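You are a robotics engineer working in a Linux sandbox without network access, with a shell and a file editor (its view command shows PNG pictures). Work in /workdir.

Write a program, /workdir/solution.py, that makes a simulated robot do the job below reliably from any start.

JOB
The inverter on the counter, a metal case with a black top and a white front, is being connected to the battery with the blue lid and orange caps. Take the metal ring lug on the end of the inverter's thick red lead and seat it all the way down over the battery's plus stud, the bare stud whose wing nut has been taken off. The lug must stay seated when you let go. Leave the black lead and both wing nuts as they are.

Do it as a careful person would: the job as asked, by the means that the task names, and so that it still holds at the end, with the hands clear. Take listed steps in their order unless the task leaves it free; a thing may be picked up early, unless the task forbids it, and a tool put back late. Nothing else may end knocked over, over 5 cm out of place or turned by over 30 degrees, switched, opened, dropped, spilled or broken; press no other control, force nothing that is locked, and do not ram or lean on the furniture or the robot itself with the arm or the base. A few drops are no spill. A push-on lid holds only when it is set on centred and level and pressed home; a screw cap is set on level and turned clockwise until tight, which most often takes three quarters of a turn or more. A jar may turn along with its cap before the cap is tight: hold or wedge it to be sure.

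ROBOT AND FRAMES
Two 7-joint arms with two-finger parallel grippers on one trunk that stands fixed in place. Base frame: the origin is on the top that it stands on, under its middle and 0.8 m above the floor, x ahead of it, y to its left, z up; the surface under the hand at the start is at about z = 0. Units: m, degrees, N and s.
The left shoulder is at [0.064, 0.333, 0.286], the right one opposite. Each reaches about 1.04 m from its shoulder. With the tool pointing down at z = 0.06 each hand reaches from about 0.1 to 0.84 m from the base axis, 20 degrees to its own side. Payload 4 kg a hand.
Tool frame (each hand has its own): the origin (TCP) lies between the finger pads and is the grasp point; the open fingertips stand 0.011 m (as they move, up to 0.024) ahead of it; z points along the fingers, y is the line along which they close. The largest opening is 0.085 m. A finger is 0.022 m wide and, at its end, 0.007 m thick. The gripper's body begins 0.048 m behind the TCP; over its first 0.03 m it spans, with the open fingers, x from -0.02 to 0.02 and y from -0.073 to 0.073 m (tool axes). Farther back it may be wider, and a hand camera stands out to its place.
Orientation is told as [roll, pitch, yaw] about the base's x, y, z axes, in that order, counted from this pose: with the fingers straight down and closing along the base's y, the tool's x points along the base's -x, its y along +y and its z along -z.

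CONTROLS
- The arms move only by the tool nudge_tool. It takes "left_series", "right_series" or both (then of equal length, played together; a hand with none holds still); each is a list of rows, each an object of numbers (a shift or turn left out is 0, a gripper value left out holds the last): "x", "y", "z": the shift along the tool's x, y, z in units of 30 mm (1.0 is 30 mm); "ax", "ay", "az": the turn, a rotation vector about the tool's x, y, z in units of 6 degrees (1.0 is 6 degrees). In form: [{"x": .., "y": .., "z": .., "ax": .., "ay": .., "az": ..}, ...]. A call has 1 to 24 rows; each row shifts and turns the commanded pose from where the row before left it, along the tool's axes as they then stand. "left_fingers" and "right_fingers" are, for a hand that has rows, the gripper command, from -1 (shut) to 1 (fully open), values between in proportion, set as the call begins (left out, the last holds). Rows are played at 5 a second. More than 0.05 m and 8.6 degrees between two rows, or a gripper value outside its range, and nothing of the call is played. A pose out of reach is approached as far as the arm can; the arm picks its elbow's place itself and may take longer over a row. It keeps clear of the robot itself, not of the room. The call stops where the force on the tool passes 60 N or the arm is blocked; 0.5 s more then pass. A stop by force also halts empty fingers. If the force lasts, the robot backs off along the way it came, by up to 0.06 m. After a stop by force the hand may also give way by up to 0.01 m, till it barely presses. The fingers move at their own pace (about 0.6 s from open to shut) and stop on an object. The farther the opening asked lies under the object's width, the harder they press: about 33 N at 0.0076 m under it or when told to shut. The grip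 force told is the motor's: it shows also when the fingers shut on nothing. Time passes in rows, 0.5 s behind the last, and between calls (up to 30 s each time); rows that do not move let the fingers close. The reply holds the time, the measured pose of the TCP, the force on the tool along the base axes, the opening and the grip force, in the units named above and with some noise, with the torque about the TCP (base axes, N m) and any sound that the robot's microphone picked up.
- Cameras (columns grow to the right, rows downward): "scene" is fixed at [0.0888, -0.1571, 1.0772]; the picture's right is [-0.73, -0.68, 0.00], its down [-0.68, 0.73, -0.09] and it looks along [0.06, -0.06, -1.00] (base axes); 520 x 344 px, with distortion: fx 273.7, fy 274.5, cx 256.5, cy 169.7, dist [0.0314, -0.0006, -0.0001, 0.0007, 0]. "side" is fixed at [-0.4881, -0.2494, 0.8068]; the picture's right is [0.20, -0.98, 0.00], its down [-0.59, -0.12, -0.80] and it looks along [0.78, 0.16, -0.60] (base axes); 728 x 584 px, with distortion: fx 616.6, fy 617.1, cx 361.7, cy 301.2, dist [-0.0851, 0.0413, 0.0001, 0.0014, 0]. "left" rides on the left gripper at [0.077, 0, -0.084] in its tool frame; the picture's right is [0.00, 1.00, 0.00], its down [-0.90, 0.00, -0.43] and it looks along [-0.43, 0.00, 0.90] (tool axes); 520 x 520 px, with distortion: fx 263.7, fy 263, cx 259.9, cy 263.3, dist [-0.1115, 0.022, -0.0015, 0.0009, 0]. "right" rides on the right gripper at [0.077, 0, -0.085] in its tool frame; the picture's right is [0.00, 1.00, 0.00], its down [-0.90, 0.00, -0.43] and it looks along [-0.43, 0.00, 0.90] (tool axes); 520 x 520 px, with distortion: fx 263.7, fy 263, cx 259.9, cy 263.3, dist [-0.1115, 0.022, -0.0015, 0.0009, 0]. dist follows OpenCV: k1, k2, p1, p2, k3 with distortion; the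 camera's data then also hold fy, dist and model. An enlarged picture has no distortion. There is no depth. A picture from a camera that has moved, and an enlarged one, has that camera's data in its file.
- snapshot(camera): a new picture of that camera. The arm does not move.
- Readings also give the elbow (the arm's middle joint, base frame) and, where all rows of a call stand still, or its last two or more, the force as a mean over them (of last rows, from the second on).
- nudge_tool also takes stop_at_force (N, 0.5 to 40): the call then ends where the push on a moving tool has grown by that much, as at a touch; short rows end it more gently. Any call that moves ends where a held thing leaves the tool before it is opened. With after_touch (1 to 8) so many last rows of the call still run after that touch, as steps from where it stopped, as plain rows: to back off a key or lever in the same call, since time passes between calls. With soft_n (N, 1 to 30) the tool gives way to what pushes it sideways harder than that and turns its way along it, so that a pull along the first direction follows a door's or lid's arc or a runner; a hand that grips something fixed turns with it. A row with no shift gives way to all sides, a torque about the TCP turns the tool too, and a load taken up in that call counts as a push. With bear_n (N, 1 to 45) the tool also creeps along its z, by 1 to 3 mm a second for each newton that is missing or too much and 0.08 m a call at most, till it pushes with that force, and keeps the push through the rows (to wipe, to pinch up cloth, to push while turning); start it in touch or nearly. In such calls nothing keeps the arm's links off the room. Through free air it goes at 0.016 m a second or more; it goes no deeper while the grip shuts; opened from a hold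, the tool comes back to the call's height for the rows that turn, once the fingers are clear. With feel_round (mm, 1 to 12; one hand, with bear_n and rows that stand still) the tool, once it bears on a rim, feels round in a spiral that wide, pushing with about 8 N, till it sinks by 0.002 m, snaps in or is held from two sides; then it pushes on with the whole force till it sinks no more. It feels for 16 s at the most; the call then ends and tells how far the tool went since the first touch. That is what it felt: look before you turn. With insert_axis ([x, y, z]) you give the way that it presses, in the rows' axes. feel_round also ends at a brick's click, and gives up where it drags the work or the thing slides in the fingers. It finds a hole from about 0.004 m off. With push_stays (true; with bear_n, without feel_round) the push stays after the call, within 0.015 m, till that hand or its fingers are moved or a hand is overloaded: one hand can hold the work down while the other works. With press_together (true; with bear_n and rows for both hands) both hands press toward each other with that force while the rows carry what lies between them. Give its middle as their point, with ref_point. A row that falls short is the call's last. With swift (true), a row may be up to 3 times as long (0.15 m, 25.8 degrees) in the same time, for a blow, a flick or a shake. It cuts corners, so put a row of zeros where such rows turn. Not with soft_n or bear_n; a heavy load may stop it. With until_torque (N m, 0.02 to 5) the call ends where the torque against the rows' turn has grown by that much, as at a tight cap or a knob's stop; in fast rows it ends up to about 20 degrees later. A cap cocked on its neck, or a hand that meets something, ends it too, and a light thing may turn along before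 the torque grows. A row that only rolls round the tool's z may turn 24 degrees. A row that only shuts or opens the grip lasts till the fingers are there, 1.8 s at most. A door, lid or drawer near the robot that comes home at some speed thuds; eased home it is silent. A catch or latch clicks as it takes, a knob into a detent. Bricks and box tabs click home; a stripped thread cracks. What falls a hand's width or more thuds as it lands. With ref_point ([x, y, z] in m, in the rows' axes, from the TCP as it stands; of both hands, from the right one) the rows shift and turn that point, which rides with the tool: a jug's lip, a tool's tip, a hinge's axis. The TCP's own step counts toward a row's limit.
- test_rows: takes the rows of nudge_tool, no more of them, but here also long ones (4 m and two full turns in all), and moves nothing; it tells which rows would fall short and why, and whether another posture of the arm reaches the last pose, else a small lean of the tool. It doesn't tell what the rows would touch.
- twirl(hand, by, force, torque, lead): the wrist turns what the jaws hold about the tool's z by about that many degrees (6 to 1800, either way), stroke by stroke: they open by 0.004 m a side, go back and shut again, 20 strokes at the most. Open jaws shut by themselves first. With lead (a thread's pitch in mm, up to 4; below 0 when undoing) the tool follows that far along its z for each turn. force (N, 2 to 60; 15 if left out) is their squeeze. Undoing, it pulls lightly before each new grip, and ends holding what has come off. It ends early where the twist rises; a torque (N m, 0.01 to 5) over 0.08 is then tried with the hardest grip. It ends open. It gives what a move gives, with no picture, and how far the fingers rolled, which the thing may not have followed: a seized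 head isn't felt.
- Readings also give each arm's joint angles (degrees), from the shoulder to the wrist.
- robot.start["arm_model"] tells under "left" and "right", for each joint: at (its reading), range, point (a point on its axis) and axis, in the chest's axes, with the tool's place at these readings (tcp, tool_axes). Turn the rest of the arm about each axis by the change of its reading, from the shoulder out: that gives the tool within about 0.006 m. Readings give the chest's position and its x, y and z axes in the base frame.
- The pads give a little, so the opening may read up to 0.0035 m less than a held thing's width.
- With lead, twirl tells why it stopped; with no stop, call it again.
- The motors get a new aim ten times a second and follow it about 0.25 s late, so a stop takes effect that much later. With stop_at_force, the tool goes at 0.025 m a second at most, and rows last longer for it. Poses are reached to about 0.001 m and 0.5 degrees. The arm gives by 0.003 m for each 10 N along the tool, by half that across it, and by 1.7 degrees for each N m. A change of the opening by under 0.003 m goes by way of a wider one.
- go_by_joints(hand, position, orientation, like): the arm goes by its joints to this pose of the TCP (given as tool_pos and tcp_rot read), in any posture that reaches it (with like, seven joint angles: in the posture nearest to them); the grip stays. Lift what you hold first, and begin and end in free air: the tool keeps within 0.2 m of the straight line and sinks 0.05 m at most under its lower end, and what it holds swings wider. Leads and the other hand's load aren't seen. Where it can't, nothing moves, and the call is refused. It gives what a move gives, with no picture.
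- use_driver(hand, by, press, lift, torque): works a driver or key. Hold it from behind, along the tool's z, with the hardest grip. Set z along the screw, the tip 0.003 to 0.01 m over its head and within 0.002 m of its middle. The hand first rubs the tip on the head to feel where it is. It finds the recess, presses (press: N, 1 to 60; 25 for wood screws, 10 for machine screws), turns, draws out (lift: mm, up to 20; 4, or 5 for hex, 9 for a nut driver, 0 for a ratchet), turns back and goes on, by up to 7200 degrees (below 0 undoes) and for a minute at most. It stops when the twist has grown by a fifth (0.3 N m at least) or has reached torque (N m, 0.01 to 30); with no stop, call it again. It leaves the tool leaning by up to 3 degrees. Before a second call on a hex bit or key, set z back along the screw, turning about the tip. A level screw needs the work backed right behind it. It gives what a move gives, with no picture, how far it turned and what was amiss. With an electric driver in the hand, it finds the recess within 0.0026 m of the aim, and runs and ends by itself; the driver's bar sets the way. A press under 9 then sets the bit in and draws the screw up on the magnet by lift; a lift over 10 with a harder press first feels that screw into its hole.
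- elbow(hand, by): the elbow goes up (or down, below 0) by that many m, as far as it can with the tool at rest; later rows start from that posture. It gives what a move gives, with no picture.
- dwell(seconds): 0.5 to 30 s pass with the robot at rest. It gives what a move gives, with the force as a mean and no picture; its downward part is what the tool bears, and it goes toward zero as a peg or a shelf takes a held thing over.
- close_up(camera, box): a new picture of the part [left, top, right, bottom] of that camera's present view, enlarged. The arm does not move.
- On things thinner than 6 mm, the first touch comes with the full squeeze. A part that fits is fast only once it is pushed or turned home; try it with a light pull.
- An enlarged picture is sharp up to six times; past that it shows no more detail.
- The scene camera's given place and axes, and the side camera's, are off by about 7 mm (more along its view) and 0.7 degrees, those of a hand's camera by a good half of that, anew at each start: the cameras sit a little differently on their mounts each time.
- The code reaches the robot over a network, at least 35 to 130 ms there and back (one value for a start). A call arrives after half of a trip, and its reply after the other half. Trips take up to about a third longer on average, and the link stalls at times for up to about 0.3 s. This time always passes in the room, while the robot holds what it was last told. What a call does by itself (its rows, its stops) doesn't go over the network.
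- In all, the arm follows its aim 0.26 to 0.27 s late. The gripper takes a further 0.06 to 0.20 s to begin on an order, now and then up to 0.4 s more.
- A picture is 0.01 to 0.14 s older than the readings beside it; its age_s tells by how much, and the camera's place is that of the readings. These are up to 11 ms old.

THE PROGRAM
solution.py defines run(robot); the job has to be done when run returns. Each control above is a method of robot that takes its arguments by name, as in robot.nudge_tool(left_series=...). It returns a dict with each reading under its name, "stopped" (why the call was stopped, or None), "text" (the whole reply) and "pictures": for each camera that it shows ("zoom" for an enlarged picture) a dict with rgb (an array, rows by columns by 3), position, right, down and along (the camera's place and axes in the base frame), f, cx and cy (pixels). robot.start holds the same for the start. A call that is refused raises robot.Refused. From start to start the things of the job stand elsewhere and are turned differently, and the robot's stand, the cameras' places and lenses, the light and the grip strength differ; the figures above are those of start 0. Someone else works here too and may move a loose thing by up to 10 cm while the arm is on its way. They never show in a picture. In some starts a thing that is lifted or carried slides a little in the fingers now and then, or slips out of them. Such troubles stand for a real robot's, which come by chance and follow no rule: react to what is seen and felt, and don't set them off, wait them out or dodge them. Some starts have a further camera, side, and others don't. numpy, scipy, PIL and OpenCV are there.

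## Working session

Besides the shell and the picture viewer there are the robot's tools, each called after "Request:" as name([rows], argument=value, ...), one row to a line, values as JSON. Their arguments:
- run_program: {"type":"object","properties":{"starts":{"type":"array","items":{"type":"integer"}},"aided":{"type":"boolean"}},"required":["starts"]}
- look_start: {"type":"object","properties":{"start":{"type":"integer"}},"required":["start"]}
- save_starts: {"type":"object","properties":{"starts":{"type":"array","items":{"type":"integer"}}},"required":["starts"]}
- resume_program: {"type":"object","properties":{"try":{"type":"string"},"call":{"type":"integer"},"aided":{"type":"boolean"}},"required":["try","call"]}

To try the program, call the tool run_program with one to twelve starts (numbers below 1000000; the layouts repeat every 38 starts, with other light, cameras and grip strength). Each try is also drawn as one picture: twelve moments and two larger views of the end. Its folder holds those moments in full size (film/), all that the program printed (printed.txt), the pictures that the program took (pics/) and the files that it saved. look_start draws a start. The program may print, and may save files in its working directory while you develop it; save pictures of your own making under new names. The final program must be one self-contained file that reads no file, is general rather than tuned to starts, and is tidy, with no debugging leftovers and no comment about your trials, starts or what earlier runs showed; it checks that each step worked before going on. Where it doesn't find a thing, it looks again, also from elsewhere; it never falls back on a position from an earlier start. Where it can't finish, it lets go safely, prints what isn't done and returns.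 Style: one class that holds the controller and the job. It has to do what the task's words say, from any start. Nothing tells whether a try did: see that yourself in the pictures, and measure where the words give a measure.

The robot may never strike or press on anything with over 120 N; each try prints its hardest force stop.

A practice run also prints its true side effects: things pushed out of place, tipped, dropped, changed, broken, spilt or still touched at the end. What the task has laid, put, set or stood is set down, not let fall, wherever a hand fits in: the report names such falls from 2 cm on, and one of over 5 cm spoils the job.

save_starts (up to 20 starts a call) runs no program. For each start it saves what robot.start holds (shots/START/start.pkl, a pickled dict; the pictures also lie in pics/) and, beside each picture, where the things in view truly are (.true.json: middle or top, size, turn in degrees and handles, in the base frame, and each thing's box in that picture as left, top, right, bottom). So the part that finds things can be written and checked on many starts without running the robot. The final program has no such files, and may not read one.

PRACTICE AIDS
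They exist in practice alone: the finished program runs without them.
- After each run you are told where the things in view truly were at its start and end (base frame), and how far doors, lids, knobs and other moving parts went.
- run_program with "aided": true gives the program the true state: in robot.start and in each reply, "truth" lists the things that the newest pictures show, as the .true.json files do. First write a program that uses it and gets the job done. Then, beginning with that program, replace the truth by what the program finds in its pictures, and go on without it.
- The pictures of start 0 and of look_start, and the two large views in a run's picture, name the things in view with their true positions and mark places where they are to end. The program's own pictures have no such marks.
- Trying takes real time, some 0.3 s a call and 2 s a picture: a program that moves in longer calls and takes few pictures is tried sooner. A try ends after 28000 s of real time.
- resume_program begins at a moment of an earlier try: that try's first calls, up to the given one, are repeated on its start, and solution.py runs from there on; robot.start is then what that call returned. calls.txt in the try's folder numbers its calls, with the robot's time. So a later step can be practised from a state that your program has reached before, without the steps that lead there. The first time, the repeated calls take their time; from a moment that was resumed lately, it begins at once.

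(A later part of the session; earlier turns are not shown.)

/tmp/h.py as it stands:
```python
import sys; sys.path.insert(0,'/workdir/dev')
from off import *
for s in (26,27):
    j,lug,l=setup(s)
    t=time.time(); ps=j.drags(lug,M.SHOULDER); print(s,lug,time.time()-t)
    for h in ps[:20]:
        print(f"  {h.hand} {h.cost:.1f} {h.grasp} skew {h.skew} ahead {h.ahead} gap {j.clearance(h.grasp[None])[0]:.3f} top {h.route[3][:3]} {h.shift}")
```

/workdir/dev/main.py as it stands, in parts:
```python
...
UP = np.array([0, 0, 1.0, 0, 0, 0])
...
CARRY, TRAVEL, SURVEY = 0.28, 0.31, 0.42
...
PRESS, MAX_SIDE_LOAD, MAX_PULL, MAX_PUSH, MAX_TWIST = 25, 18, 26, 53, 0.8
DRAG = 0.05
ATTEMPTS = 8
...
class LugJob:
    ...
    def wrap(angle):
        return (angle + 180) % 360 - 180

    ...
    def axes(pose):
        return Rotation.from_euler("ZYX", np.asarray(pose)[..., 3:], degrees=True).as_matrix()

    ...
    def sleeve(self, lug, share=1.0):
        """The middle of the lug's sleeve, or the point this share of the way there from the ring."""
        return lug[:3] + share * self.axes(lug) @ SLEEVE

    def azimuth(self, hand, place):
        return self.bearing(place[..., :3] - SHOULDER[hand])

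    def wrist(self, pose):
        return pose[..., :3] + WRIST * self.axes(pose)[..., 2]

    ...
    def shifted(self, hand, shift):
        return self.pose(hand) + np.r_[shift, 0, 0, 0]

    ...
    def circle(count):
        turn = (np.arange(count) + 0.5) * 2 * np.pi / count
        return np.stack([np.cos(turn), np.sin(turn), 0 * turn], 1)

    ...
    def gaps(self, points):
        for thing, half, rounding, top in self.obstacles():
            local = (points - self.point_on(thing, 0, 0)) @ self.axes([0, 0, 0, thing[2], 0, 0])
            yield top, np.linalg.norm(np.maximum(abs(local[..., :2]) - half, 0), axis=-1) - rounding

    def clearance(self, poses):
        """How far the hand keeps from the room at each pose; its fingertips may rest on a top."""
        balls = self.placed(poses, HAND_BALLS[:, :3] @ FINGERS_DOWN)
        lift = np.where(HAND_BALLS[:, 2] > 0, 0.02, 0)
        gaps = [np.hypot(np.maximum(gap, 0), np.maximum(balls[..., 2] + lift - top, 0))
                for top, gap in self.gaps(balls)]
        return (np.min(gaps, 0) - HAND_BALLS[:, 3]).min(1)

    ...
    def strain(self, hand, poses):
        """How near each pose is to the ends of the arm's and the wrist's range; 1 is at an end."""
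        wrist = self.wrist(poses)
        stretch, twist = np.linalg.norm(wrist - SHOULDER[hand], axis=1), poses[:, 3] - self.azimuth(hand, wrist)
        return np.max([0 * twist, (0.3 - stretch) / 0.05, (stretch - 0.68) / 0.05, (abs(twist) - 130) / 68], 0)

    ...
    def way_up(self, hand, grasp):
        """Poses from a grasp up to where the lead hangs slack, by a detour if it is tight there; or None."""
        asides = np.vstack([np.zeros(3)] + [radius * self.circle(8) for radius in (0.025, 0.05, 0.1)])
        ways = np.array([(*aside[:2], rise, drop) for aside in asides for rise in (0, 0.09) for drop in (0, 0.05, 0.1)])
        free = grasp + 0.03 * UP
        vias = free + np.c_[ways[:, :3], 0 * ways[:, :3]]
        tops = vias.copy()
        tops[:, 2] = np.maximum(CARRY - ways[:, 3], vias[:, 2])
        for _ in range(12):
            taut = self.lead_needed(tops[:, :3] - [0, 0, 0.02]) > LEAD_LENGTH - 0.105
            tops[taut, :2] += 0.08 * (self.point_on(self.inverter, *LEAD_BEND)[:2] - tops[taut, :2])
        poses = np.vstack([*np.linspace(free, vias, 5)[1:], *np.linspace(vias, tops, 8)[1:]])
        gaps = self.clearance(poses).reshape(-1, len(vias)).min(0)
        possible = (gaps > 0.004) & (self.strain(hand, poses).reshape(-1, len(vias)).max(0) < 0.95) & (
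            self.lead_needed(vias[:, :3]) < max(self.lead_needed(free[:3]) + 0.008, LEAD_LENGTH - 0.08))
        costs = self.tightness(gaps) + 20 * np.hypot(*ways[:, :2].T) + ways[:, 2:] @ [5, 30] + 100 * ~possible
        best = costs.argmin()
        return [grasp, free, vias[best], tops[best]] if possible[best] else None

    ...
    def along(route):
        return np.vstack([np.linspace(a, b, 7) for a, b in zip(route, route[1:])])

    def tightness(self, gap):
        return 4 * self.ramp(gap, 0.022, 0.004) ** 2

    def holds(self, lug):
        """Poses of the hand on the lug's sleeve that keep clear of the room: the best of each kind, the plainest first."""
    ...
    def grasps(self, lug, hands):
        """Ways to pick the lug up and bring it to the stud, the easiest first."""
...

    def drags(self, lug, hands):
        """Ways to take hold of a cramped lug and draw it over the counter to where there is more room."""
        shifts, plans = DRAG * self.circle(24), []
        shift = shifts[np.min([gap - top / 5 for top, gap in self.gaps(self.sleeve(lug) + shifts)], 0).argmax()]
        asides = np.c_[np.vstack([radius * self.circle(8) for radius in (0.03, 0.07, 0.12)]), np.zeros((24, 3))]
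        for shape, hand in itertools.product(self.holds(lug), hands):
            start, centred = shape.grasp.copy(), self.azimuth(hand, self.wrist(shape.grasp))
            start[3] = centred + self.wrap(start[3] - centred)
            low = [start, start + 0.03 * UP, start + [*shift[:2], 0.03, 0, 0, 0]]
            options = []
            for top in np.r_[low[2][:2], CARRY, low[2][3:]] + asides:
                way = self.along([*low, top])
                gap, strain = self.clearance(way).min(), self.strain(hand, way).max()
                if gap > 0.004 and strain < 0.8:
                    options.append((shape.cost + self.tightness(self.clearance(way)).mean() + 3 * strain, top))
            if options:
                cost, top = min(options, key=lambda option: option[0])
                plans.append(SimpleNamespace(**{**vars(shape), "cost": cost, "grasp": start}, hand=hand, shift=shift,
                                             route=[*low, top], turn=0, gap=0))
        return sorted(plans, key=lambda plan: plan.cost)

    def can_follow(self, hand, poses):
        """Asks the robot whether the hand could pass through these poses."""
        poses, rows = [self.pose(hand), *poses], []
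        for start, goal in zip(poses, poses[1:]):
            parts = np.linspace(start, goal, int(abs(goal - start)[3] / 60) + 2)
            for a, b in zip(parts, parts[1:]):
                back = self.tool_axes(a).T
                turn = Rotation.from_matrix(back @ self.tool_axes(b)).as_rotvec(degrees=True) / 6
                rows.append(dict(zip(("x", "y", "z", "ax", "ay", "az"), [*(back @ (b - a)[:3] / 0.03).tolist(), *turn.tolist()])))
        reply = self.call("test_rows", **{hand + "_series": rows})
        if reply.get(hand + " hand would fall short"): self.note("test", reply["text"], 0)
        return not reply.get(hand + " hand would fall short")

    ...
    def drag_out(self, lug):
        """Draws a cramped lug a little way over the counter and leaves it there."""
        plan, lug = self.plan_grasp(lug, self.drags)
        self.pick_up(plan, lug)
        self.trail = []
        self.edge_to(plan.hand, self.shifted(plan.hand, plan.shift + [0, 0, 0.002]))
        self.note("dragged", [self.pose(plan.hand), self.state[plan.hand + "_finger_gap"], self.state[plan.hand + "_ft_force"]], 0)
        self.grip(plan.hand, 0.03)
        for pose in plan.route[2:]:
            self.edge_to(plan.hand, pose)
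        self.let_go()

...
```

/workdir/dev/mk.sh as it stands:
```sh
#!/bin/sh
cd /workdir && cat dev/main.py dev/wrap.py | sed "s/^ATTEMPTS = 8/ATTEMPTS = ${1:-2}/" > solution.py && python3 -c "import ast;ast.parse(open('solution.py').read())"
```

```bash
cd /workdir && python3 - <<'E'
s=open('dev/main.py').read()
a=s.index("    def drags(self, lug, hands):"); b=s.index("    def can_follow(self")
s=s[:a]+'''    def easiest(self, hand, start, goals):
        """The goal that the hand reaches from the start with most room and least strain."""
        poses = np.vstack(np.linspace(start, goals, 7)[1:])
        costs = self.tightness(self.clearance(poses) + 0.004) + 4 * self.strain(hand, poses) ** 2
        return goals[costs.reshape(-1, len(goals)).sum(0).argmin()]

    def drags(self, lug, hands):
        """Ways to take hold of a cramped lug and draw it over the counter to where there is more room."""
        shifts = DRAG * self.circle(48)
        room = np.min([gap - top / 5 for top, gap in self.gaps(self.sleeve(lug) + shifts)], 0)
        changes = np.array([(*shift, 0, pitch, roll) for shift in shifts[np.argsort(-room)[:7]]
                            for pitch in (0, -8, 8) for roll in (0, -5, 5)])
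        asides = np.array([(*aside, 0, 0, 0) for radius in (0.02, 0.05, 0.1) for aside in radius * self.circle(12)])
        plans = []
        for shape, hand in itertools.product(self.holds(lug), hands):
            start, centred = shape.grasp.copy(), self.azimuth(hand, self.wrist(shape.grasp))
            start[3] = centred + self.wrap(start[3] - centred)
            if self.strain(hand, start[None])[0] < 0.7:
                end = self.easiest(hand, start, start + changes)
                top = self.easiest(hand, end + 0.03 * UP, np.r_[end[:2], CARRY, end[3:]] + asides)
                route = [start, start + 0.03 * UP, end + 0.03 * UP, top]
                gap = self.clearance(self.along([end, *route])).min()
                if gap > 0.004:
                    plans.append(SimpleNamespace(**{**vars(shape), "cost": shape.cost + self.tightness(gap), "grasp": start},
                                                 hand=hand, route=route, change=end - start, turn=0, gap=gap))
        return sorted(plans, key=lambda plan: plan.cost)

'''+s[b:]
s=s.replace("self.shifted(plan.hand, plan.shift + [0, 0, 0.002])","plan.grasp + plan.change + 0.002 * UP")
open('dev/main.py','w').write(s)
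E
sed -i 's/{h.shift}/{h.change}/' /tmp/h.py; python3 /tmp/h.py
```

```text
26 [  0.1594   0.3435   0.0028 -63.       0.       0.    ] 1.239133596420288
  right 8.7 [  0.1485   0.3708   0.0263 142.     -27.       3.    ] skew 25.0 ahead 0.0 gap 0.007 top [0.1804 0.3004 0.28  ] [ 0.0448 -0.0221  0.      0.      8.      5.    ]
  right 9.5 [  0.1493   0.3712   0.0267 137.     -27.       6.    ] skew 20.0 ahead 0.0 gap 0.007 top [0.1613 0.3197 0.28  ] [ 0.0473 -0.0161  0.      0.      8.      0.    ]
  right 10.2 [  0.1504   0.3628   0.0261 -18.      18.       3.    ] skew 45.0 ahead 0.009 gap 0.005 top [0.1874 0.3112 0.28  ] [ 0.0499 -0.0033  0.      0.     -8.      0.    ]
  right 10.4 [  0.1522   0.3645   0.0267 142.     -21.       6.    ] skew 25.0 ahead 0.009 gap 0.007 top [0.1842 0.2941 0.28  ] [ 0.0448 -0.0221  0.      0.      8.      0.    ]
  right 10.8 [  0.1522   0.3642   0.0267 137.     -21.       6.    ] skew 20.0 ahead 0.009 gap 0.005 top [0.1841 0.2938 0.28  ] [ 0.0448 -0.0221  0.      0.      8.      0.    ]
  right 13.0 [ 0.1507  0.3619  0.0266 -8.     18.      6.    ] skew 55.0 ahead 0.009 gap 0.005 top [0.1627 0.3105 0.28  ] [ 0.0473 -0.0161  0.      0.     -8.     -5.    ]
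  right 13.5 [  0.1523   0.3709   0.0268 142.     -33.       9.    ] skew 25.0 ahead 0.0 gap 0.005 top [0.1669 0.3323 0.28  ] [ 0.0499 -0.0033  0.      0.      8.     -5.    ]
  right 13.8 [ 0.1515  0.3618  0.0268 -8.     24.      6.    ] skew 55.0 ahead 0.009 gap 0.006 top [0.1652 0.3167 0.28  ] [ 0.049  -0.0098  0.      0.     -8.     -5.    ]
  left 15.0 [  0.157    0.3626   0.025  -13.      39.       0.    ] skew 50.0 ahead 0.009 gap 0.004 top [0.1577 0.3657 0.28  ] [ 0.049  -0.0098  0.      0.      0.     -5.    ]
  left 16.0 [ 0.1573  0.3621  0.0254 -8.     39.      3.    ] skew 55.0 ahead 0.009 gap 0.005 top [0.187  0.3575 0.28  ] [ 0.049  -0.0098  0.      0.      0.     -5.    ]
  left 18.0 [  0.1573   0.3621   0.0254 172.     -39.      -3.    ] skew 55.0 ahead 0.009 gap 0.005 top [0.1693 0.3814 0.28  ] [ 0.0473 -0.0161  0.      0.      8.      5.    ]
  left 21.0 [  0.1583   0.3639   0.0274 137.     -33.      15.    ] skew 20.0 ahead 0.009 gap 0.004 top [0.1678 0.3771 0.28  ] [ 0.0448 -0.0221  0.      0.      8.      5.    ]
  right 21.0 [  0.1583   0.3639   0.0274 137.     -33.      15.    ] skew 20.0 ahead 0.009 gap 0.004 top [0.1729 0.3253 0.28  ] [ 0.0499 -0.0033  0.      0.      8.     -5.    ]
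27 [  0.1389   0.3708   0.0038 127.       0.       0.    ] 1.1974809169769287
  left 11.4 [  0.1655   0.3455   0.0274 167.     -33.       6.    ] skew 40.0 ahead 0.0 gap 0.008 top [0.1671 0.3552 0.28  ] [ 0.0499 -0.0033  0.      0.      8.      5.    ]
  right 12.5 [ 0.16    0.3449  0.0263  2.     15.      0.    ] skew 55.0 ahead 0.0 gap 0.010 top [0.1832 0.258  0.28  ] [ 0.049   0.0098  0.      0.     -8.      5.    ]
  left 12.6 [  0.1662   0.346    0.0278 162.     -33.       9.    ] skew 35.0 ahead 0.0 gap 0.010 top [0.1678 0.3557 0.28  ] [ 0.0499 -0.0033  0.      0.      8.      5.    ]
  right 13.3 [ 0.1602  0.3458  0.0269 -3.     15.     -3.    ] skew 50.0 ahead 0.0 gap 0.008 top [0.1842 0.2525 0.28  ] [ 0.0499  0.0033  0.      0.     -8.      5.    ]
  right 13.6 [ 0.1597  0.3459  0.0267  2.     12.     -3.    ] skew 55.0 ahead 0.0 gap 0.005 top [0.1837 0.2461 0.28  ] [ 0.0499 -0.0033  0.      0.     -8.      5.    ]
  left 18.2 [  0.1626   0.3531   0.0284 147.     -33.      15.    ] skew 20.0 ahead 0.009 gap 0.006 top [0.1642 0.3369 0.28  ] [ 0.0499 -0.0033  0.      0.      8.      0.    ]
  left 22.9 [  0.1668   0.3471   0.0282 -18.      33.     -12.    ] skew 35.0 ahead 0.0 gap 0.004 top [0.1675 0.3503 0.28  ] [ 0.049  -0.0098  0.      0.     -8.     -5.    ]
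```

```bash
cd /workdir && python3 - <<'E'
s=open('dev/main.py').read()
s=s.replace('''        costs = self.tightness(self.clearance(poses) + 0.004) + 4 * self.strain(hand, poses) ** 2
''','''        gaps = self.clearance(poses)
        costs = self.tightness(gaps) + 20 * (gaps < 0.004) + 4 * self.strain(hand, poses) ** 2
''')
s=s.replace('''(*shift, 0, pitch, roll) for shift in shifts[np.argsort(-room)[:7]]
                            for pitch in (0, -8, 8) for roll in (0, -5, 5)])''','''(*shift, *turn) for shift in shifts[np.argsort(-room)[:7]]
                            for turn in itertools.product((0, -20, 20), (0, -8, 8), (0, -5, 5))])''').replace("DRAG = 0.05","DRAG = 0.04")
open('dev/main.py','w').write(s)
E
cat >> /tmp/h.py <<'E'
    for h in [p for p in ps if p.hand=='right'][:4]:
        for dh in (0,h.change[3]):
            l2=lug.copy(); sl=j.sleeve(lug)+h.change[:3]; l2[3]+=dh; l2[:3]=sl-j.axes(l2)@M.SLEEVE
            j.wound={26:96,27:-67}[s]
            g=j.grasps(l2,M.SHOULDER); print('   after',l2[:4],[(p.hand,round(p.cost,1),p.grasp[3:],p.skew) for p in g[:2]])
E
python3 /tmp/h.py
```

```text
26 [  0.1594   0.3435   0.0028 -63.       0.       0.    ] 1.7003772258758545
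  right 8.5 [  0.1501   0.3637   0.0253 -28.      15.       0.    ] skew 35.0 ahead 0.009 gap 0.004 top [0.1828 0.3315 0.28  ] [ 0.0379 -0.0129  0.     20.     -8.      5.    ]
  right 8.7 [  0.1485   0.3708   0.0263 142.     -27.       3.    ] skew 25.0 ahead 0.0 gap 0.007 top [0.2007 0.3147 0.28  ] [ 0.0392 -0.0078  0.      0.      8.      0.    ]
  right 9.6 [  0.1493   0.3712   0.0267 137.     -27.       6.    ] skew 20.0 ahead 0.0 gap 0.007 top [0.1743 0.31   0.28  ] [ 0.0379 -0.0129  0.      0.      8.      0.    ]
  right 10.4 [  0.1522   0.3645   0.0267 142.     -21.       6.    ] skew 25.0 ahead 0.009 gap 0.007 top [0.2031 0.3034 0.28  ] [ 0.0379 -0.0129  0.      0.      8.     -5.    ]
  right 10.5 [  0.1504   0.3628   0.0261 -18.      18.       3.    ] skew 45.0 ahead 0.009 gap 0.005 top [0.1543 0.3196 0.28  ] [ 0.0392 -0.0078  0.     20.      0.      5.    ]
  right 10.8 [  0.1522   0.3642   0.0267 137.     -21.       6.    ] skew 20.0 ahead 0.009 gap 0.005 top [0.2044 0.3081 0.28  ] [ 0.0392 -0.0078  0.      0.      8.     -5.    ]
  right 12.1 [  0.1513   0.3627   0.0263 -13.      24.       3.    ] skew 50.0 ahead 0.009 gap 0.004 top [0.1751 0.3357 0.28  ] [ 0.0379 -0.0129  0.     20.     -8.      5.    ]
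  right 12.7 [  0.1536   0.366    0.0273 -48.      15.     -12.    ] skew 15.0 ahead 0.009 gap 0.004 top [0.1735 0.3531 0.28  ] [ 0.0392 -0.0078  0.      0.     -8.      5.    ]
  right 12.7 [ 0.1507  0.3619  0.0266 -8.     18.      6.    ] skew 55.0 ahead 0.009 gap 0.005 top [0.1692 0.3439 0.28  ] [ 0.0379 -0.0129  0.     20.     -8.      5.    ]
  right 13.1 [ 0.1515  0.3618  0.0268 -8.     24.      6.    ] skew 55.0 ahead 0.009 gap 0.006 top [0.1701 0.3438 0.28  ] [ 0.0379 -0.0129  0.     20.     -8.      5.    ]
  right 13.5 [  0.1551   0.3629   0.026  157.     -33.       3.    ] skew 40.0 ahead 0.009 gap 0.006 top [0.1802 0.341  0.28  ] [ 0.0392 -0.0078  0.      0.      8.      0.    ]
  right 13.5 [  0.1523   0.3709   0.0268 142.     -33.       9.    ] skew 25.0 ahead 0.0 gap 0.005 top [0.1773 0.3098 0.28  ] [ 0.0379 -0.0129  0.      0.      8.      0.    ]
  right 13.6 [  0.154    0.3634   0.0262 157.     -30.       3.    ] skew 40.0 ahead 0.009 gap 0.005 top [0.1867 0.3312 0.28  ] [ 0.0379 -0.0129  0.      0.      8.      0.    ]
  left 15.0 [  0.157    0.3626   0.025  -13.      39.       0.    ] skew 50.0 ahead 0.009 gap 0.004 top [0.1755 0.3549 0.28  ] [ 0.0379 -0.0129  0.     20.      0.      5.    ]
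  right 15.0 [  0.157    0.3626   0.025  -13.      39.       0.    ] skew 50.0 ahead 0.009 gap 0.004 top [0.1776 0.3651 0.28  ] [ 0.0399 -0.0026  0.      0.     -8.      0.    ]
  left 16.0 [ 0.1573  0.3621  0.0254 -8.     39.      3.    ] skew 55.0 ahead 0.009 gap 0.005 top [0.1759 0.3544 0.28  ] [ 0.0379 -0.0129  0.      0.     -8.     -5.    ]
  right 16.0 [ 0.1573  0.3621  0.0254 -8.     39.      3.    ] skew 55.0 ahead 0.009 gap 0.005 top [0.1489 0.3466 0.28  ] [ 0.0399 -0.0026  0.      0.     -8.      0.    ]
  left 18.0 [  0.1573   0.3621   0.0254 172.     -39.      -3.    ] skew 55.0 ahead 0.009 gap 0.005 top [0.1811 0.3634 0.28  ] [ 0.0379 -0.0129  0.      0.      0.      5.    ]
  right 18.0 [  0.1573   0.3621   0.0254 172.     -39.      -3.    ] skew 55.0 ahead 0.009 gap 0.005 top [0.1824 0.3402 0.28  ] [ 0.0392 -0.0078  0.      0.      8.      0.    ]
  right 18.7 [  0.1541   0.3626   0.0261 247.      -3.     -15.    ] skew -50.0 ahead 0.009 gap 0.006 top [0.2273 0.3401 0.28  ] [  0.0379   0.0129   0.     -20.       8.       5.    ]
   after [  0.1973   0.3307   0.0028 -63.    ] [('right', np.float64(5.1), array([132., -12.,   0.]), np.float64(15.0)), ('right', np.float64(5.3), array([142., -15.,   0.]), np.float64(25.0))]
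   after [  0.2063   0.3375   0.0028 -43.    ] [('right', np.float64(4.4), array([142., -15.,   0.]), np.float64(5.0)), ('right', np.float64(4.5), array([-33.,   6.,   0.]), np.float64(10.0))]
   after [  0.1986   0.3357   0.0028 -63.    ] [('right', np.float64(4.2), array([-48.,   3.,   0.]), np.float64(15.0)), ('right', np.float64(5.2), array([137., -15.,   0.]), np.float64(20.0))]
   after [  0.1986   0.3357   0.0028 -63.    ] [('right', np.float64(4.2), array([-48.,   3.,   0.]), np.float64(15.0)), ('right', np.float64(5.2), array([137., -15.,   0.]), np.float64(20.0))]
   after [  0.1973   0.3307   0.0028 -63.    ] [('right', np.float64(5.1), array([132., -12.,   0.]), np.float64(15.0)), ('right', np.float64(5.3), array([142., -15.,   0.]), np.float64(25.0))]
   after [  0.1973   0.3307   0.0028 -63.    ] [('right', np.float64(5.1), array([132., -12.,   0.]), np.float64(15.0)), ('right', np.float64(5.3), array([142., -15.,   0.]), np.float64(25.0))]
   after [  0.1973   0.3307   0.0028 -63.    ] [('right', np.float64(5.1), array([132., -12.,   0.]), np.float64(15.0)), ('right', np.float64(5.3), array([142., -15.,   0.]), np.float64(25.0))]
   after [  0.1973   0.3307   0.0028 -63.    ] [('right', np.float64(5.1), array([132., -12.,   0.]), np.float64(15.0)), ('right', np.float64(5.3), array([142., -15.,   0.]), np.float64(25.0))]
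27 [  0.1389   0.3708   0.0038 127.       0.       0.    ] 1.62650728225708
  right 6.4 [  0.162    0.346    0.0276 132.     -12.       9.    ] skew 5.0 ahead 0.0 gap 0.009 top [0.2148 0.3003 0.28  ] [ 0.0399  0.0026  0.     20.      0.     -5.    ]
  right 6.5 [  0.1623   0.3456   0.0279 132.     -15.       9.    ] skew 5.0 ahead 0.0 gap 0.012 top [0.2152 0.2947 0.28  ] [ 0.0399 -0.0026  0.     20.      8.     -5.    ]
  right 6.6 [  0.1619   0.3463   0.0276 137.     -12.       9.    ] skew 10.0 ahead 0.0 gap 0.008 top [0.2147 0.2954 0.28  ] [ 0.0399 -0.0026  0.     20.      0.     -5.    ]
  right 6.6 [  0.16     0.3409   0.0273 127.     -27.      -3.    ] skew 0.0 ahead 0.0 gap 0.005 top [0.2313 0.3939 0.28  ] [  0.0359   0.0177   0.     -20.       0.      -5.    ]
  right 6.9 [  0.1622   0.346    0.0279 137.     -15.       9.    ] skew 10.0 ahead 0.0 gap 0.013 top [0.2144 0.2899 0.28  ] [ 0.0392 -0.0078  0.     20.      8.     -5.    ]
  right 7.8 [  0.1591   0.3443   0.0257 -38.       9.       0.    ] skew 15.0 ahead 0.0 gap 0.005 top [0.2079 0.3137 0.28  ] [  0.0359   0.0177   0.     -20.      -8.       5.    ]
  right 8.4 [  0.1598   0.3464   0.026  -33.       3.      -6.    ] skew 20.0 ahead 0.0 gap 0.005 top [0.212  0.2903 0.28  ] [ 0.0392 -0.0078  0.     20.     -8.      5.    ]
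  right 8.4 [  0.1597   0.3465   0.026  -28.       3.      -6.    ] skew 25.0 ahead 0.0 gap 0.005 top [0.2248 0.2421 0.28  ] [ 0.0392 -0.0078  0.     20.     -8.      5.    ]
  right 8.6 [  0.1626   0.3465   0.0282 152.     -21.       9.    ] skew 25.0 ahead 0.0 gap 0.012 top [0.2154 0.3008 0.28  ] [ 0.0399  0.0026  0.      0.      8.     -5.    ]
  right 8.8 [  0.16     0.3464   0.0264 -28.       6.      -6.    ] skew 25.0 ahead 0.0 gap 0.009 top [0.2258 0.2472 0.28  ] [ 0.0399 -0.0026  0.     20.     -8.      5.    ]
  right 9.0 [  0.1628   0.3467   0.0282 157.     -24.       9.    ] skew 30.0 ahead 0.0 gap 0.011 top [0.2157 0.301  0.28  ] [ 0.0399  0.0026  0.      0.      8.     -5.    ]
  right 10.0 [  0.16     0.3367   0.0272 117.     -36.      -6.    ] skew -10.0 ahead 0.0 gap 0.004 top [0.2238 0.4461 0.28  ] [  0.0379   0.0129   0.     -20.       0.       0.    ]
  right 10.9 [  0.16     0.3456   0.0267 -13.      12.      -3.    ] skew 40.0 ahead 0.0 gap 0.006 top [0.174  0.2516 0.28  ] [ 0.0399  0.0026  0.     20.     -8.      5.    ]
  right 11.1 [  0.1577   0.3531   0.0282 147.     -24.       9.    ] skew 20.0 ahead 0.009 gap 0.005 top [0.1839 0.3126 0.28  ] [ 0.0392  0.0078  0.      0.      8.     -5.    ]
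  left 11.1 [  0.1655   0.3455   0.0274 167.     -33.       6.    ] skew 40.0 ahead 0.0 gap 0.008 top [0.1694 0.3731 0.28  ] [ 0.0392 -0.0078  0.      0.      8.      5.    ]
  right 11.2 [  0.1598   0.336    0.0276 122.     -36.      -9.    ] skew -5.0 ahead 0.0 gap 0.005 top [0.2256 0.4352 0.28  ] [  0.0399   0.0026   0.     -20.       8.       0.    ]
  left 11.8 [  0.1662   0.346    0.0278 162.     -33.       9.    ] skew 35.0 ahead 0.0 gap 0.010 top [0.1571 0.3511 0.28  ] [ 0.0392 -0.0078  0.      0.      8.      5.    ]
  right 11.9 [ 0.16    0.3449  0.0263  2.     15.      0.    ] skew 55.0 ahead 0.0 gap 0.010 top [0.1733 0.2405 0.28  ] [ 0.0392 -0.0078  0.     20.     -8.      5.    ]
  right 12.0 [ 0.1602  0.3458  0.0269 -3.     15.     -3.    ] skew 50.0 ahead 0.0 gap 0.008 top [0.1736 0.2414 0.28  ] [ 0.0392 -0.0078  0.     20.     -8.      5.    ]
  right 13.2 [ 0.1597  0.3459  0.0267  2.     12.     -3.    ] skew 55.0 ahead 0.0 gap 0.005 top [0.1731 0.2415 0.28  ] [ 0.0392 -0.0078  0.     20.     -8.      5.    ]
   after [  0.1788   0.3734   0.0038 127.    ] [('right', np.float64(5.7), array([-83.,   0.,   3.]), np.float64(-30.0)), ('right', np.float64(6.4), array([-58.,  -3.,   3.]), np.float64(-5.0))]
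   after [  0.1711   0.3651   0.0038 147.    ] [('right', np.float64(6.1), array([-8., -3.,  0.]), np.float64(25.0)), ('right', np.float64(6.8), array([-28.,  -3.,   0.]), np.float64(5.0))]
   after [  0.1788   0.3682   0.0038 127.    ] [('right', np.float64(6.4), array([-58.,  -3.,   3.]), np.float64(-5.0)), ('right', np.float64(9.2), array([-93.,   0.,   0.]), np.float64(-40.0))]
   after [  0.1711   0.3599   0.0038 147.    ] [('right', np.float64(6.1), array([ 7., -3.,  0.]), np.float64(40.0)), ('right', np.float64(7.8), array([22., -3.,  0.]), np.float64(55.0))]
   after [  0.1788   0.3682   0.0038 127.    ] [('right', np.float64(6.4), array([-58.,  -3.,   3.]), np.float64(-5.0)), ('right', np.float64(9.2), array([-93.,   0.,   0.]), np.float64(-40.0))]
   after [  0.1711   0.3599   0.0038 147.    ] [('right', np.float64(6.1), array([ 7., -3.,  0.]), np.float64(40.0)), ('right', np.float64(7.8), array([22., -3.,  0.]), np.float64(55.0))]
   after [  0.1747   0.3885   0.0038 127.    ] [('right', np.float64(6.3), array([-58.,   0.,   3.]), np.float64(-5.0)), ('right', np.float64(8.8), array([-28.,   0.,   6.]), np.float64(25.0))]
   after [  0.1848   0.3936   0.0038 107.    ] [('right', np.float64(11.1), array([-28.,   0.,   6.]), np.float64(45.0)), ('right', np.float64(13.3), array([-18.,   0.,   9.]), np.float64(55.0))]
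```

```bash
cd /workdir && sh dev/mk.sh 2
```

```text
(no output)
```

Request:
run_program(starts=[26,27], aided=true)

```text
start 26: the program ran to its end; ended at 128 s after 90 calls; force stops 0; side effects: none; picture: runs/070_start26/film.png
truly, at the start (base frame, m): shut inverter's red lug middle [0.151, 0.36, 0.005], turned -63.0 degrees; blue test battery middle [0.311, 0.139, 0.117], turned -84.0 degrees; orange vent cap of cell 3 middle [0.363, 0.049, 0.212], turned -84.0 degrees; orange vent cap of cell 2 middle [0.357, 0.103, 0.212], turned -84.0 degrees; nut middle [0.619, -0.163, 0.336], turned -100.0 degrees; orange vent cap of cell 1 middle [0.351, 0.158, 0.212], turned -84.0 degrees; third left small parts cabinet drawer middle [0.663, -0.155, 0.422], slid to 0.0 (shut 0.0, open 0.125); orange vent cap of cell 6 middle [0.279, 0.04, 0.212], turned -84.0 degrees; bottom left small parts cabinet drawer middle [0.663, -0.155, 0.349], slid to 0.0 (shut 0.0, open 0.125); black wing nut middle [0.351, 0.241, 0.229], turned -84.0 degrees; orange vent cap of cell 5 middle [0.273, 0.095, 0.212], turned -84.0 degrees; shut inverter's cover screw middle [0.21, 0.45, 0.146], turned -90.0 degrees; shut inverter's cover screw middle [0.439, 0.45, 0.146], turned -90.0 degrees; orange vent cap of cell 4 middle [0.268, 0.149, 0.212], turned -84.0 degrees; top left small parts cabinet drawer middle [0.663, -0.155, 0.568], slid to 0.0 (shut 0.0, open 0.125); shut inverter's cover middle [0.325, 0.58, 0.088], turned -90.0 degrees
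truly, at the end (base frame, m): shut inverter's red lug middle [0.151, 0.36, 0.005], turned -63.0 degrees; blue test battery middle [0.311, 0.139, 0.117], turned -84.0 degrees; black wing nut middle [0.351, 0.241, 0.229], turned -84.0 degrees; orange vent cap of cell 4 middle [0.268, 0.149, 0.212], turned -84.0 degrees; shut inverter's cover screw middle [0.21, 0.45, 0.146], turned -90.0 degrees; orange vent cap of cell 1 middle [0.351, 0.158, 0.212], turned -84.0 degrees; orange vent cap of cell 5 middle [0.273, 0.095, 0.212], turned -84.0 degrees; orange vent cap of cell 2 middle [0.357, 0.103, 0.212], turned -84.0 degrees; shut inverter charge rate switch middle [0.172, 0.49, 0.109], turned to -11.0 degrees (shut -11.0, open 11.0); orange vent cap of cell 6 middle [0.279, 0.04, 0.212], turned -84.0 degrees; shut inverter's black lug middle [0.204, 0.305, 0.005], turned 180.0 degrees; orange vent cap of cell 3 middle [0.363, 0.049, 0.212], turned -84.0 degrees; shut inverter's cover screw middle [0.439, 0.45, 0.146], turned -90.0 degrees; shut inverter power switch middle [0.172, 0.67, 0.109], turned to -11.0 degrees (shut -11.0, open 11.0); red wing nut middle [0.15, 0.1, 0.01], turned 180.0 degrees; shut inverter's cover middle [0.325, 0.58, 0.088], turned -90.0 degrees
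truly, parts that move: third left small parts cabinet drawer slides from 0 (shut) to 125 (open) mm: 0 at the start, 0 to 0 on the way, 0 at the end; bottom left small parts cabinet drawer slides from 0 (shut) to 125 (open) mm: 0 at the start, 0 to 0 on the way, 0 at the end; top left small parts cabinet drawer slides from 0 (shut) to 125 (open) mm: 0 at the start, 0 to 0 on the way, 0 at the end; third second small parts cabinet drawer slides from 0 (shut) to 125 (open) mm: 0 at the start, 0 to 0 on the way, 0 at the end; bottom second small parts cabinet drawer slides from 0 (shut) to 125 (open) mm: 0 at the start, 0 to 0 on the way, 0 at the end; top third small parts cabinet drawer slides from 0 (shut) to 125 (open) mm: 0 at the start, 0 to 0 on the way, 0 at the end; top second small parts cabinet drawer slides from 0 (shut) to 125 (open) mm: 0 at the start, 0 to 0 on the way, 0 at the end; bottom right small parts cabinet drawer slides from 0 (shut) to 125 (open) mm: 0 at the start, 0 to 0 on the way, 0 at the end
Not done: the red lug is not seated on the plus stud, as the right hand does not reach its pose.

start 27: the program ran to its end; ended at 274 s after 130 calls; force stops 0; side effects: none; picture: runs/070_start27/film.png
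truly, at the start (base frame, m): shut inverter's red lug middle [0.15, 0.356, 0.006], turned 127.0 degrees; blue test battery middle [0.333, 0.142, 0.117], turned 84.0 degrees; orange vent cap of cell 4 middle [0.373, 0.123, 0.212], turned 84.0 degrees; black wing nut middle [0.273, 0.05, 0.229], turned 84.0 degrees; orange vent cap of cell 1 middle [0.29, 0.131, 0.212], turned 84.0 degrees; orange vent cap of cell 5 middle [0.379, 0.177, 0.212], turned 84.0 degrees; orange vent cap of cell 2 middle [0.295, 0.186, 0.212], turned 84.0 degrees; orange vent cap of cell 6 middle [0.385, 0.232, 0.212], turned 84.0 degrees; orange vent cap of cell 3 middle [0.301, 0.241, 0.212], turned 84.0 degrees; shut inverter's cover screw middle [0.439, 0.45, 0.146], turned -90.0 degrees; shut inverter fuse cap middle [0.479, 0.48, 0.083], turned -90.0 degrees; shut inverter's cover middle [0.325, 0.58, 0.088], turned -90.0 degrees; nut middle [0.619, -0.163, 0.336], turned -100.0 degrees; shut inverter's cover screw middle [0.21, 0.45, 0.146], turned -90.0 degrees; shut inverter's cover screw middle [0.439, 0.71, 0.146], turned -90.0 degrees; third left small parts cabinet drawer middle [0.663, -0.155, 0.422], slid to 0.0 (shut 0.0, open 0.125)
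truly, at the end (base frame, m): shut inverter's red lug middle [0.191, 0.352, 0.006], turned 124.0 degrees; blue test battery middle [0.333, 0.158, 0.117], turned 86.0 degrees; orange vent cap of cell 3 middle [0.298, 0.256, 0.212], turned 86.0 degrees; orange vent cap of cell 2 middle [0.294, 0.201, 0.212], turned 86.0 degrees; orange vent cap of cell 1 middle [0.29, 0.146, 0.212], turned 86.0 degrees; orange vent cap of cell 6 middle [0.382, 0.25, 0.212], turned 86.0 degrees; orange vent cap of cell 5 middle [0.378, 0.195, 0.212], turned 86.0 degrees; orange vent cap of cell 4 middle [0.374, 0.14, 0.212], turned 86.0 degrees; black wing nut middle [0.276, 0.064, 0.229], turned 86.0 degrees; shut inverter's cover screw middle [0.21, 0.45, 0.146], turned -90.0 degrees; shut inverter charge rate switch middle [0.172, 0.49, 0.109], turned to -11.0 degrees (shut -11.0, open 11.0); shut inverter's cover screw middle [0.439, 0.45, 0.146], turned -90.0 degrees; shut inverter's black lug middle [0.204, 0.311, 0.005], turned 177.0 degrees; red wing nut middle [0.15, 0.1, 0.01], turned 180.0 degrees; shut inverter's cover middle [0.325, 0.58, 0.088], turned -90.0 degrees; shut inverter's cover screw middle [0.21, 0.71, 0.146], turned -90.0 degrees
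truly, parts that move: third left small parts cabinet drawer slides from 0 (shut) to 125 (open) mm: 0 at the start, 0 to 0 on the way, 0 at the end; third second small parts cabinet drawer slides from 0 (shut) to 125 (open) mm: 0 at the start, 0 to 0 on the way, 0 at the end; second second small parts cabinet drawer slides from 0 (shut) to 125 (open) mm: 0 at the start, 0 to 0 on the way, 0 at the end; third third small parts cabinet drawer slides from 0 (shut) to 125 (open) mm: 0 at the start, 0 to 0 on the way, 0 at the end; second third small parts cabinet drawer slides from 0 (shut) to 125 (open) mm: 0 at the start, 0 to 0 on the way, 0 at the end; bottom second small parts cabinet drawer slides from 0 (shut) to 125 (open) mm: 0 at the start, 0 to 0 on the way, 0 at the end; bottom third small parts cabinet drawer slides from 0 (shut) to 125 (open) mm: 0 at the start, 0 to 0 on the way, 0 at the end; top second small parts cabinet drawer slides from 0 (shut) to 125 (open) mm: 0 at the start, 0 to 0 on the way, 0 at the end
Not done: the red lug is not seated on the plus stud, as there is no room to grasp the lug.
```

```bash
cd /workdir; for s in 26 27; do grep -vE "stud:|mount:|candidates|  push" runs/070_start$s/log.txt | sed 's/right hand would fall short: //; s/; another posture of the arm reaches the last pose//; s/(1 is at the shoulder)//' | cut -c1-190; echo; done
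```

```text
[8 13.9] battery: [  0.31     0.1395 276.    ] | 0.78 err [-1.   0.5] 0.0
[14 19.1] inverter: [0.307  0.5815 0.    ] | 0.76 
[21 27.7] lug: [  0.1583   0.342    0.0102 297.2747   2.6437   4.868 ] | 0.87 err [-1.3 -1.7  8.3] 0.3 tilt 0
[21 27.7] wound: 96.4242074242328 | 0 
[41 63.1] lug: [  0.1594   0.3416   0.0051 297.4177  -0.315    2.7869] | 0.85 err [-0.2 -2.   2.1] 0.4 tilt 0
[43 66.6] test: row 5 (row 5: the arm would meet the robot's body; short by 0.03 m and 1.0 degrees) | 0 
[43 66.6] unfollowable: [  0.1506   0.3624   0.028  -32.5823  15.      -3.    ] [  0.1768   0.3063   0.28   -12.5823   7.       2.    ] | 0 
[44 66.6] test: row 4, 5, 6 (row 4: the arm would meet the robot's body; short by 0.007 m and 2.0 degrees) | 0 
[44 66.6] unfollowable: [  0.1483   0.3688   0.0283 142.4177 -27.       3.    ] [  0.2005   0.3127   0.28   142.4177 -19.       3.    ] | 0 
[45 66.6] test: row 1, 2 (row 1: joint 4, 6 at its end ; short by 0.015 m and 12.0 degrees) | 0 
[45 66.6] unfollowable: [  0.1503   0.3617   0.0277 -22.5823  18.       0.    ] [ 0.1542  0.3186  0.28   -2.5823 18.      5.    ] | 0 
[46 66.6] test: row 4, 5, 6 (row 4: the arm would meet the robot's body; short by 0.006 m and 3.0 degrees) | 0 
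[46 66.6] unfollowable: [  0.1491   0.3692   0.0288 137.4177 -27.       6.    ] [  0.1754   0.3131   0.28   157.4177 -27.       1.    ] | 0 
[47 66.6] test: row 4, 5, 6 (row 4: the arm would meet the robot's body; short by 0.005 m and 1.0 degrees) | 0 
[47 66.6] unfollowable: [  0.152    0.3626   0.0289 142.4177 -21.       6.    ] [  0.2042   0.3065   0.28   142.4177 -13.       1.    ] | 0 
[48 66.6] plan: right cost 10.4 gap 0.005 grasp [  0.1511   0.3617   0.0279 -17.5823  24.       0.    ] flip False skew 45.0 turn 0 | 0 
[54 74.7] SETBACK: the right hand does not reach its pose | 0 
[59 86.1] battery: [  0.31    0.138 276.   ] | 0.78 err [-1. -1.] 0.0
[67 97.5] lug: [  0.1581   0.3414   0.0091 297.0725   2.4338   5.1729] | 0.88 err [-1.5 -2.3  7.1] 0.1 tilt 0
[67 97.5] wound: 96.14038244417642 | 0 
[76 115.1] lug: [  0.1593   0.3418   0.0049 297.5603  -0.8617   3.4534] | 0.86 err [-0.4 -1.9  1.9] 0.6 tilt 0
[78 118.8] test: row 6 (row 6: the arm would meet the robot's body; short by 0.013 m and 0.0 degrees) | 0 
[78 118.8] unfollowable: [  0.1497   0.3619   0.0271 -27.4397  15.       0.    ] [ 0.1837  0.3347  0.28   -7.4397  7.      5.    ] | 0 
[79 118.8] test: row 1, 2, 4, 5, 6 (row 1: joint 4, 6 at its end ; short by 0.021 m and 16.0 degrees) | 0 
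[79 118.8] unfollowable: [  0.1461   0.3686   0.0279 -22.4397  21.       3.    ] [ 0.1499  0.3254  0.28   -2.4397 21.      8.    ] | 0 
[80 118.8] test: row 4, 5, 6 (row 4: the arm would meet the robot's body; short by 0.009 m and 2.0 degrees) | 0 
[80 118.8] unfollowable: [  0.1481   0.3689   0.0279 142.5603 -27.       3.    ] [  0.2002   0.3128   0.28   142.5603 -19.       3.    ] | 0 
[81 118.8] test: row 4, 5, 6 (row 4: the arm would meet the robot's body; short by 0.008 m and 3.0 degrees) | 0 
[81 118.8] unfollowable: [  0.1489   0.3693   0.0284 137.5603 -27.       6.    ] [  0.1751   0.3132   0.28   157.5603 -27.       1.    ] | 0 
[82 118.8] test: row 4, 5, 6 (row 4: the arm would meet the robot's body; short by 0.006 m and 1.0 degrees) | 0 
[82 118.8] unfollowable: [  0.1518   0.3627   0.0285 142.5603 -21.       6.    ] [  0.204    0.3066   0.28   142.5603 -13.       1.    ] | 0 
[83 118.8] plan: right cost 10.5 gap 0.005 grasp [  0.1508   0.3618   0.0275 -17.4397  24.       0.    ] flip False skew 45.0 turn 0 | 0 
[89 126.9] SETBACK: the right hand does not reach its pose | 0 
[90 128.2] END: snapped False ([0.151, 0.36, 0.005], -63.0, 0) | 0 

[8 14.4] battery: [ 0.329   0.1455 84.    ] | 0.82 err [-4.   3.5] 0.0
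[13 19.5] inverter: [0.306  0.5805 0.    ] | 0.58 
[20 28.9] lug: [  0.1403   0.3668   0.0044 125.313   -1.5076  -4.8328] | 0.82 err [ 0.9 -4.5  0.1] -1.7 tilt 2
[20 28.9] wound: -70.51193888913626 | 0 
[41 67.1] lug: [  0.1383   0.3713   0.0032 126.2671   3.2449  -4.6595] | 0.81 err [-1.   0.4  0.5] -0.7 tilt 2
[43 71.1] plan: right cost 6.3 gap 0.009 grasp [  0.1612   0.3459   0.0291 131.2671 -15.       9.    ] flip False skew 5.0 turn 0 | 0 
[48 89.1] close lug: [  0.1391   0.3713   0.0026 125.2569  -0.4463  -3.6905] | 0.8 err [-0.3  0.1 -1.4] -1.7 tilt 2
[54 104.9] landed: 0.0 [ 0.0005 -0.0005 -0.0008  0.0329 -0.2     0.4   ] | 0 
[55 106.8] grasped: [  0.162    0.3451   0.0292 131.2    -15.2      9.3   ] 0.0112 20.3 | 0 
[56 109.4] dragged: [  0.2019   0.3471   0.0316 151.2     -7.3      4.1   ] 0.0106 [-1.2, -0.9, 0.7] | 0 
[72 145.3] lug: [  0.1783   0.3724   0.0041 123.5882   5.3316  -1.8924] | 0.77 err [-2.7  5.2  2. ] -0.4 tilt 2
[72 145.3] wound: -73.16265587871608 | 0 
[72 145.3] lacking: battery 0.4738 0.0132 [0. 0. 0.] | 0 
[87 181.7] battery: [ 0.329  0.162 86.   ] | 0.81 err [-4.  4.] 0.0
[87 181.7] lacking: battery 0.4552 0 [0.     0.0165 2.    ] | 0 
[95 192.7] lug: [  0.1786   0.3721   0.0066 123.6397   4.2415  -2.4996] | 0.78 err [-2.4  4.8  4.2] -0.4 tilt 2
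[95 192.7] wound: -73.18361902703947 | 0 
[104 213.8] lug: [  0.1803   0.3682   0.0052 123.0095   1.3087  -4.074 ] | 0.8 err [-0.8  0.7  1.8] -1.0 tilt 2
[105 217.8] SETBACK: there is no room to grasp the lug | 0 
[110 233.2] battery: [ 0.3275  0.162  85.5   ] | 0.82 err [-5.5  4. ] -0.5
[117 243.8] lug: [  0.1817   0.3636   0.0052 122.4288  -2.2366  -8.893 ] | 0.85 err [ 0.4 -4.2  0.6] -1.6 tilt 2
[117 243.8] wound: -76.0876103714689 | 0 
[129 269.7] lug: [  0.1806   0.3681   0.0059 123.5829   2.8747  -4.5227] | 0.8 err [-0.4  0.7  3.1] -0.4 tilt 2
[130 273.7] SETBACK: there is no room to grasp the lug | 0 
[130 273.7] END: snapped False ([0.191, 0.352, 0.006], 124.0, 2) | 0 
```

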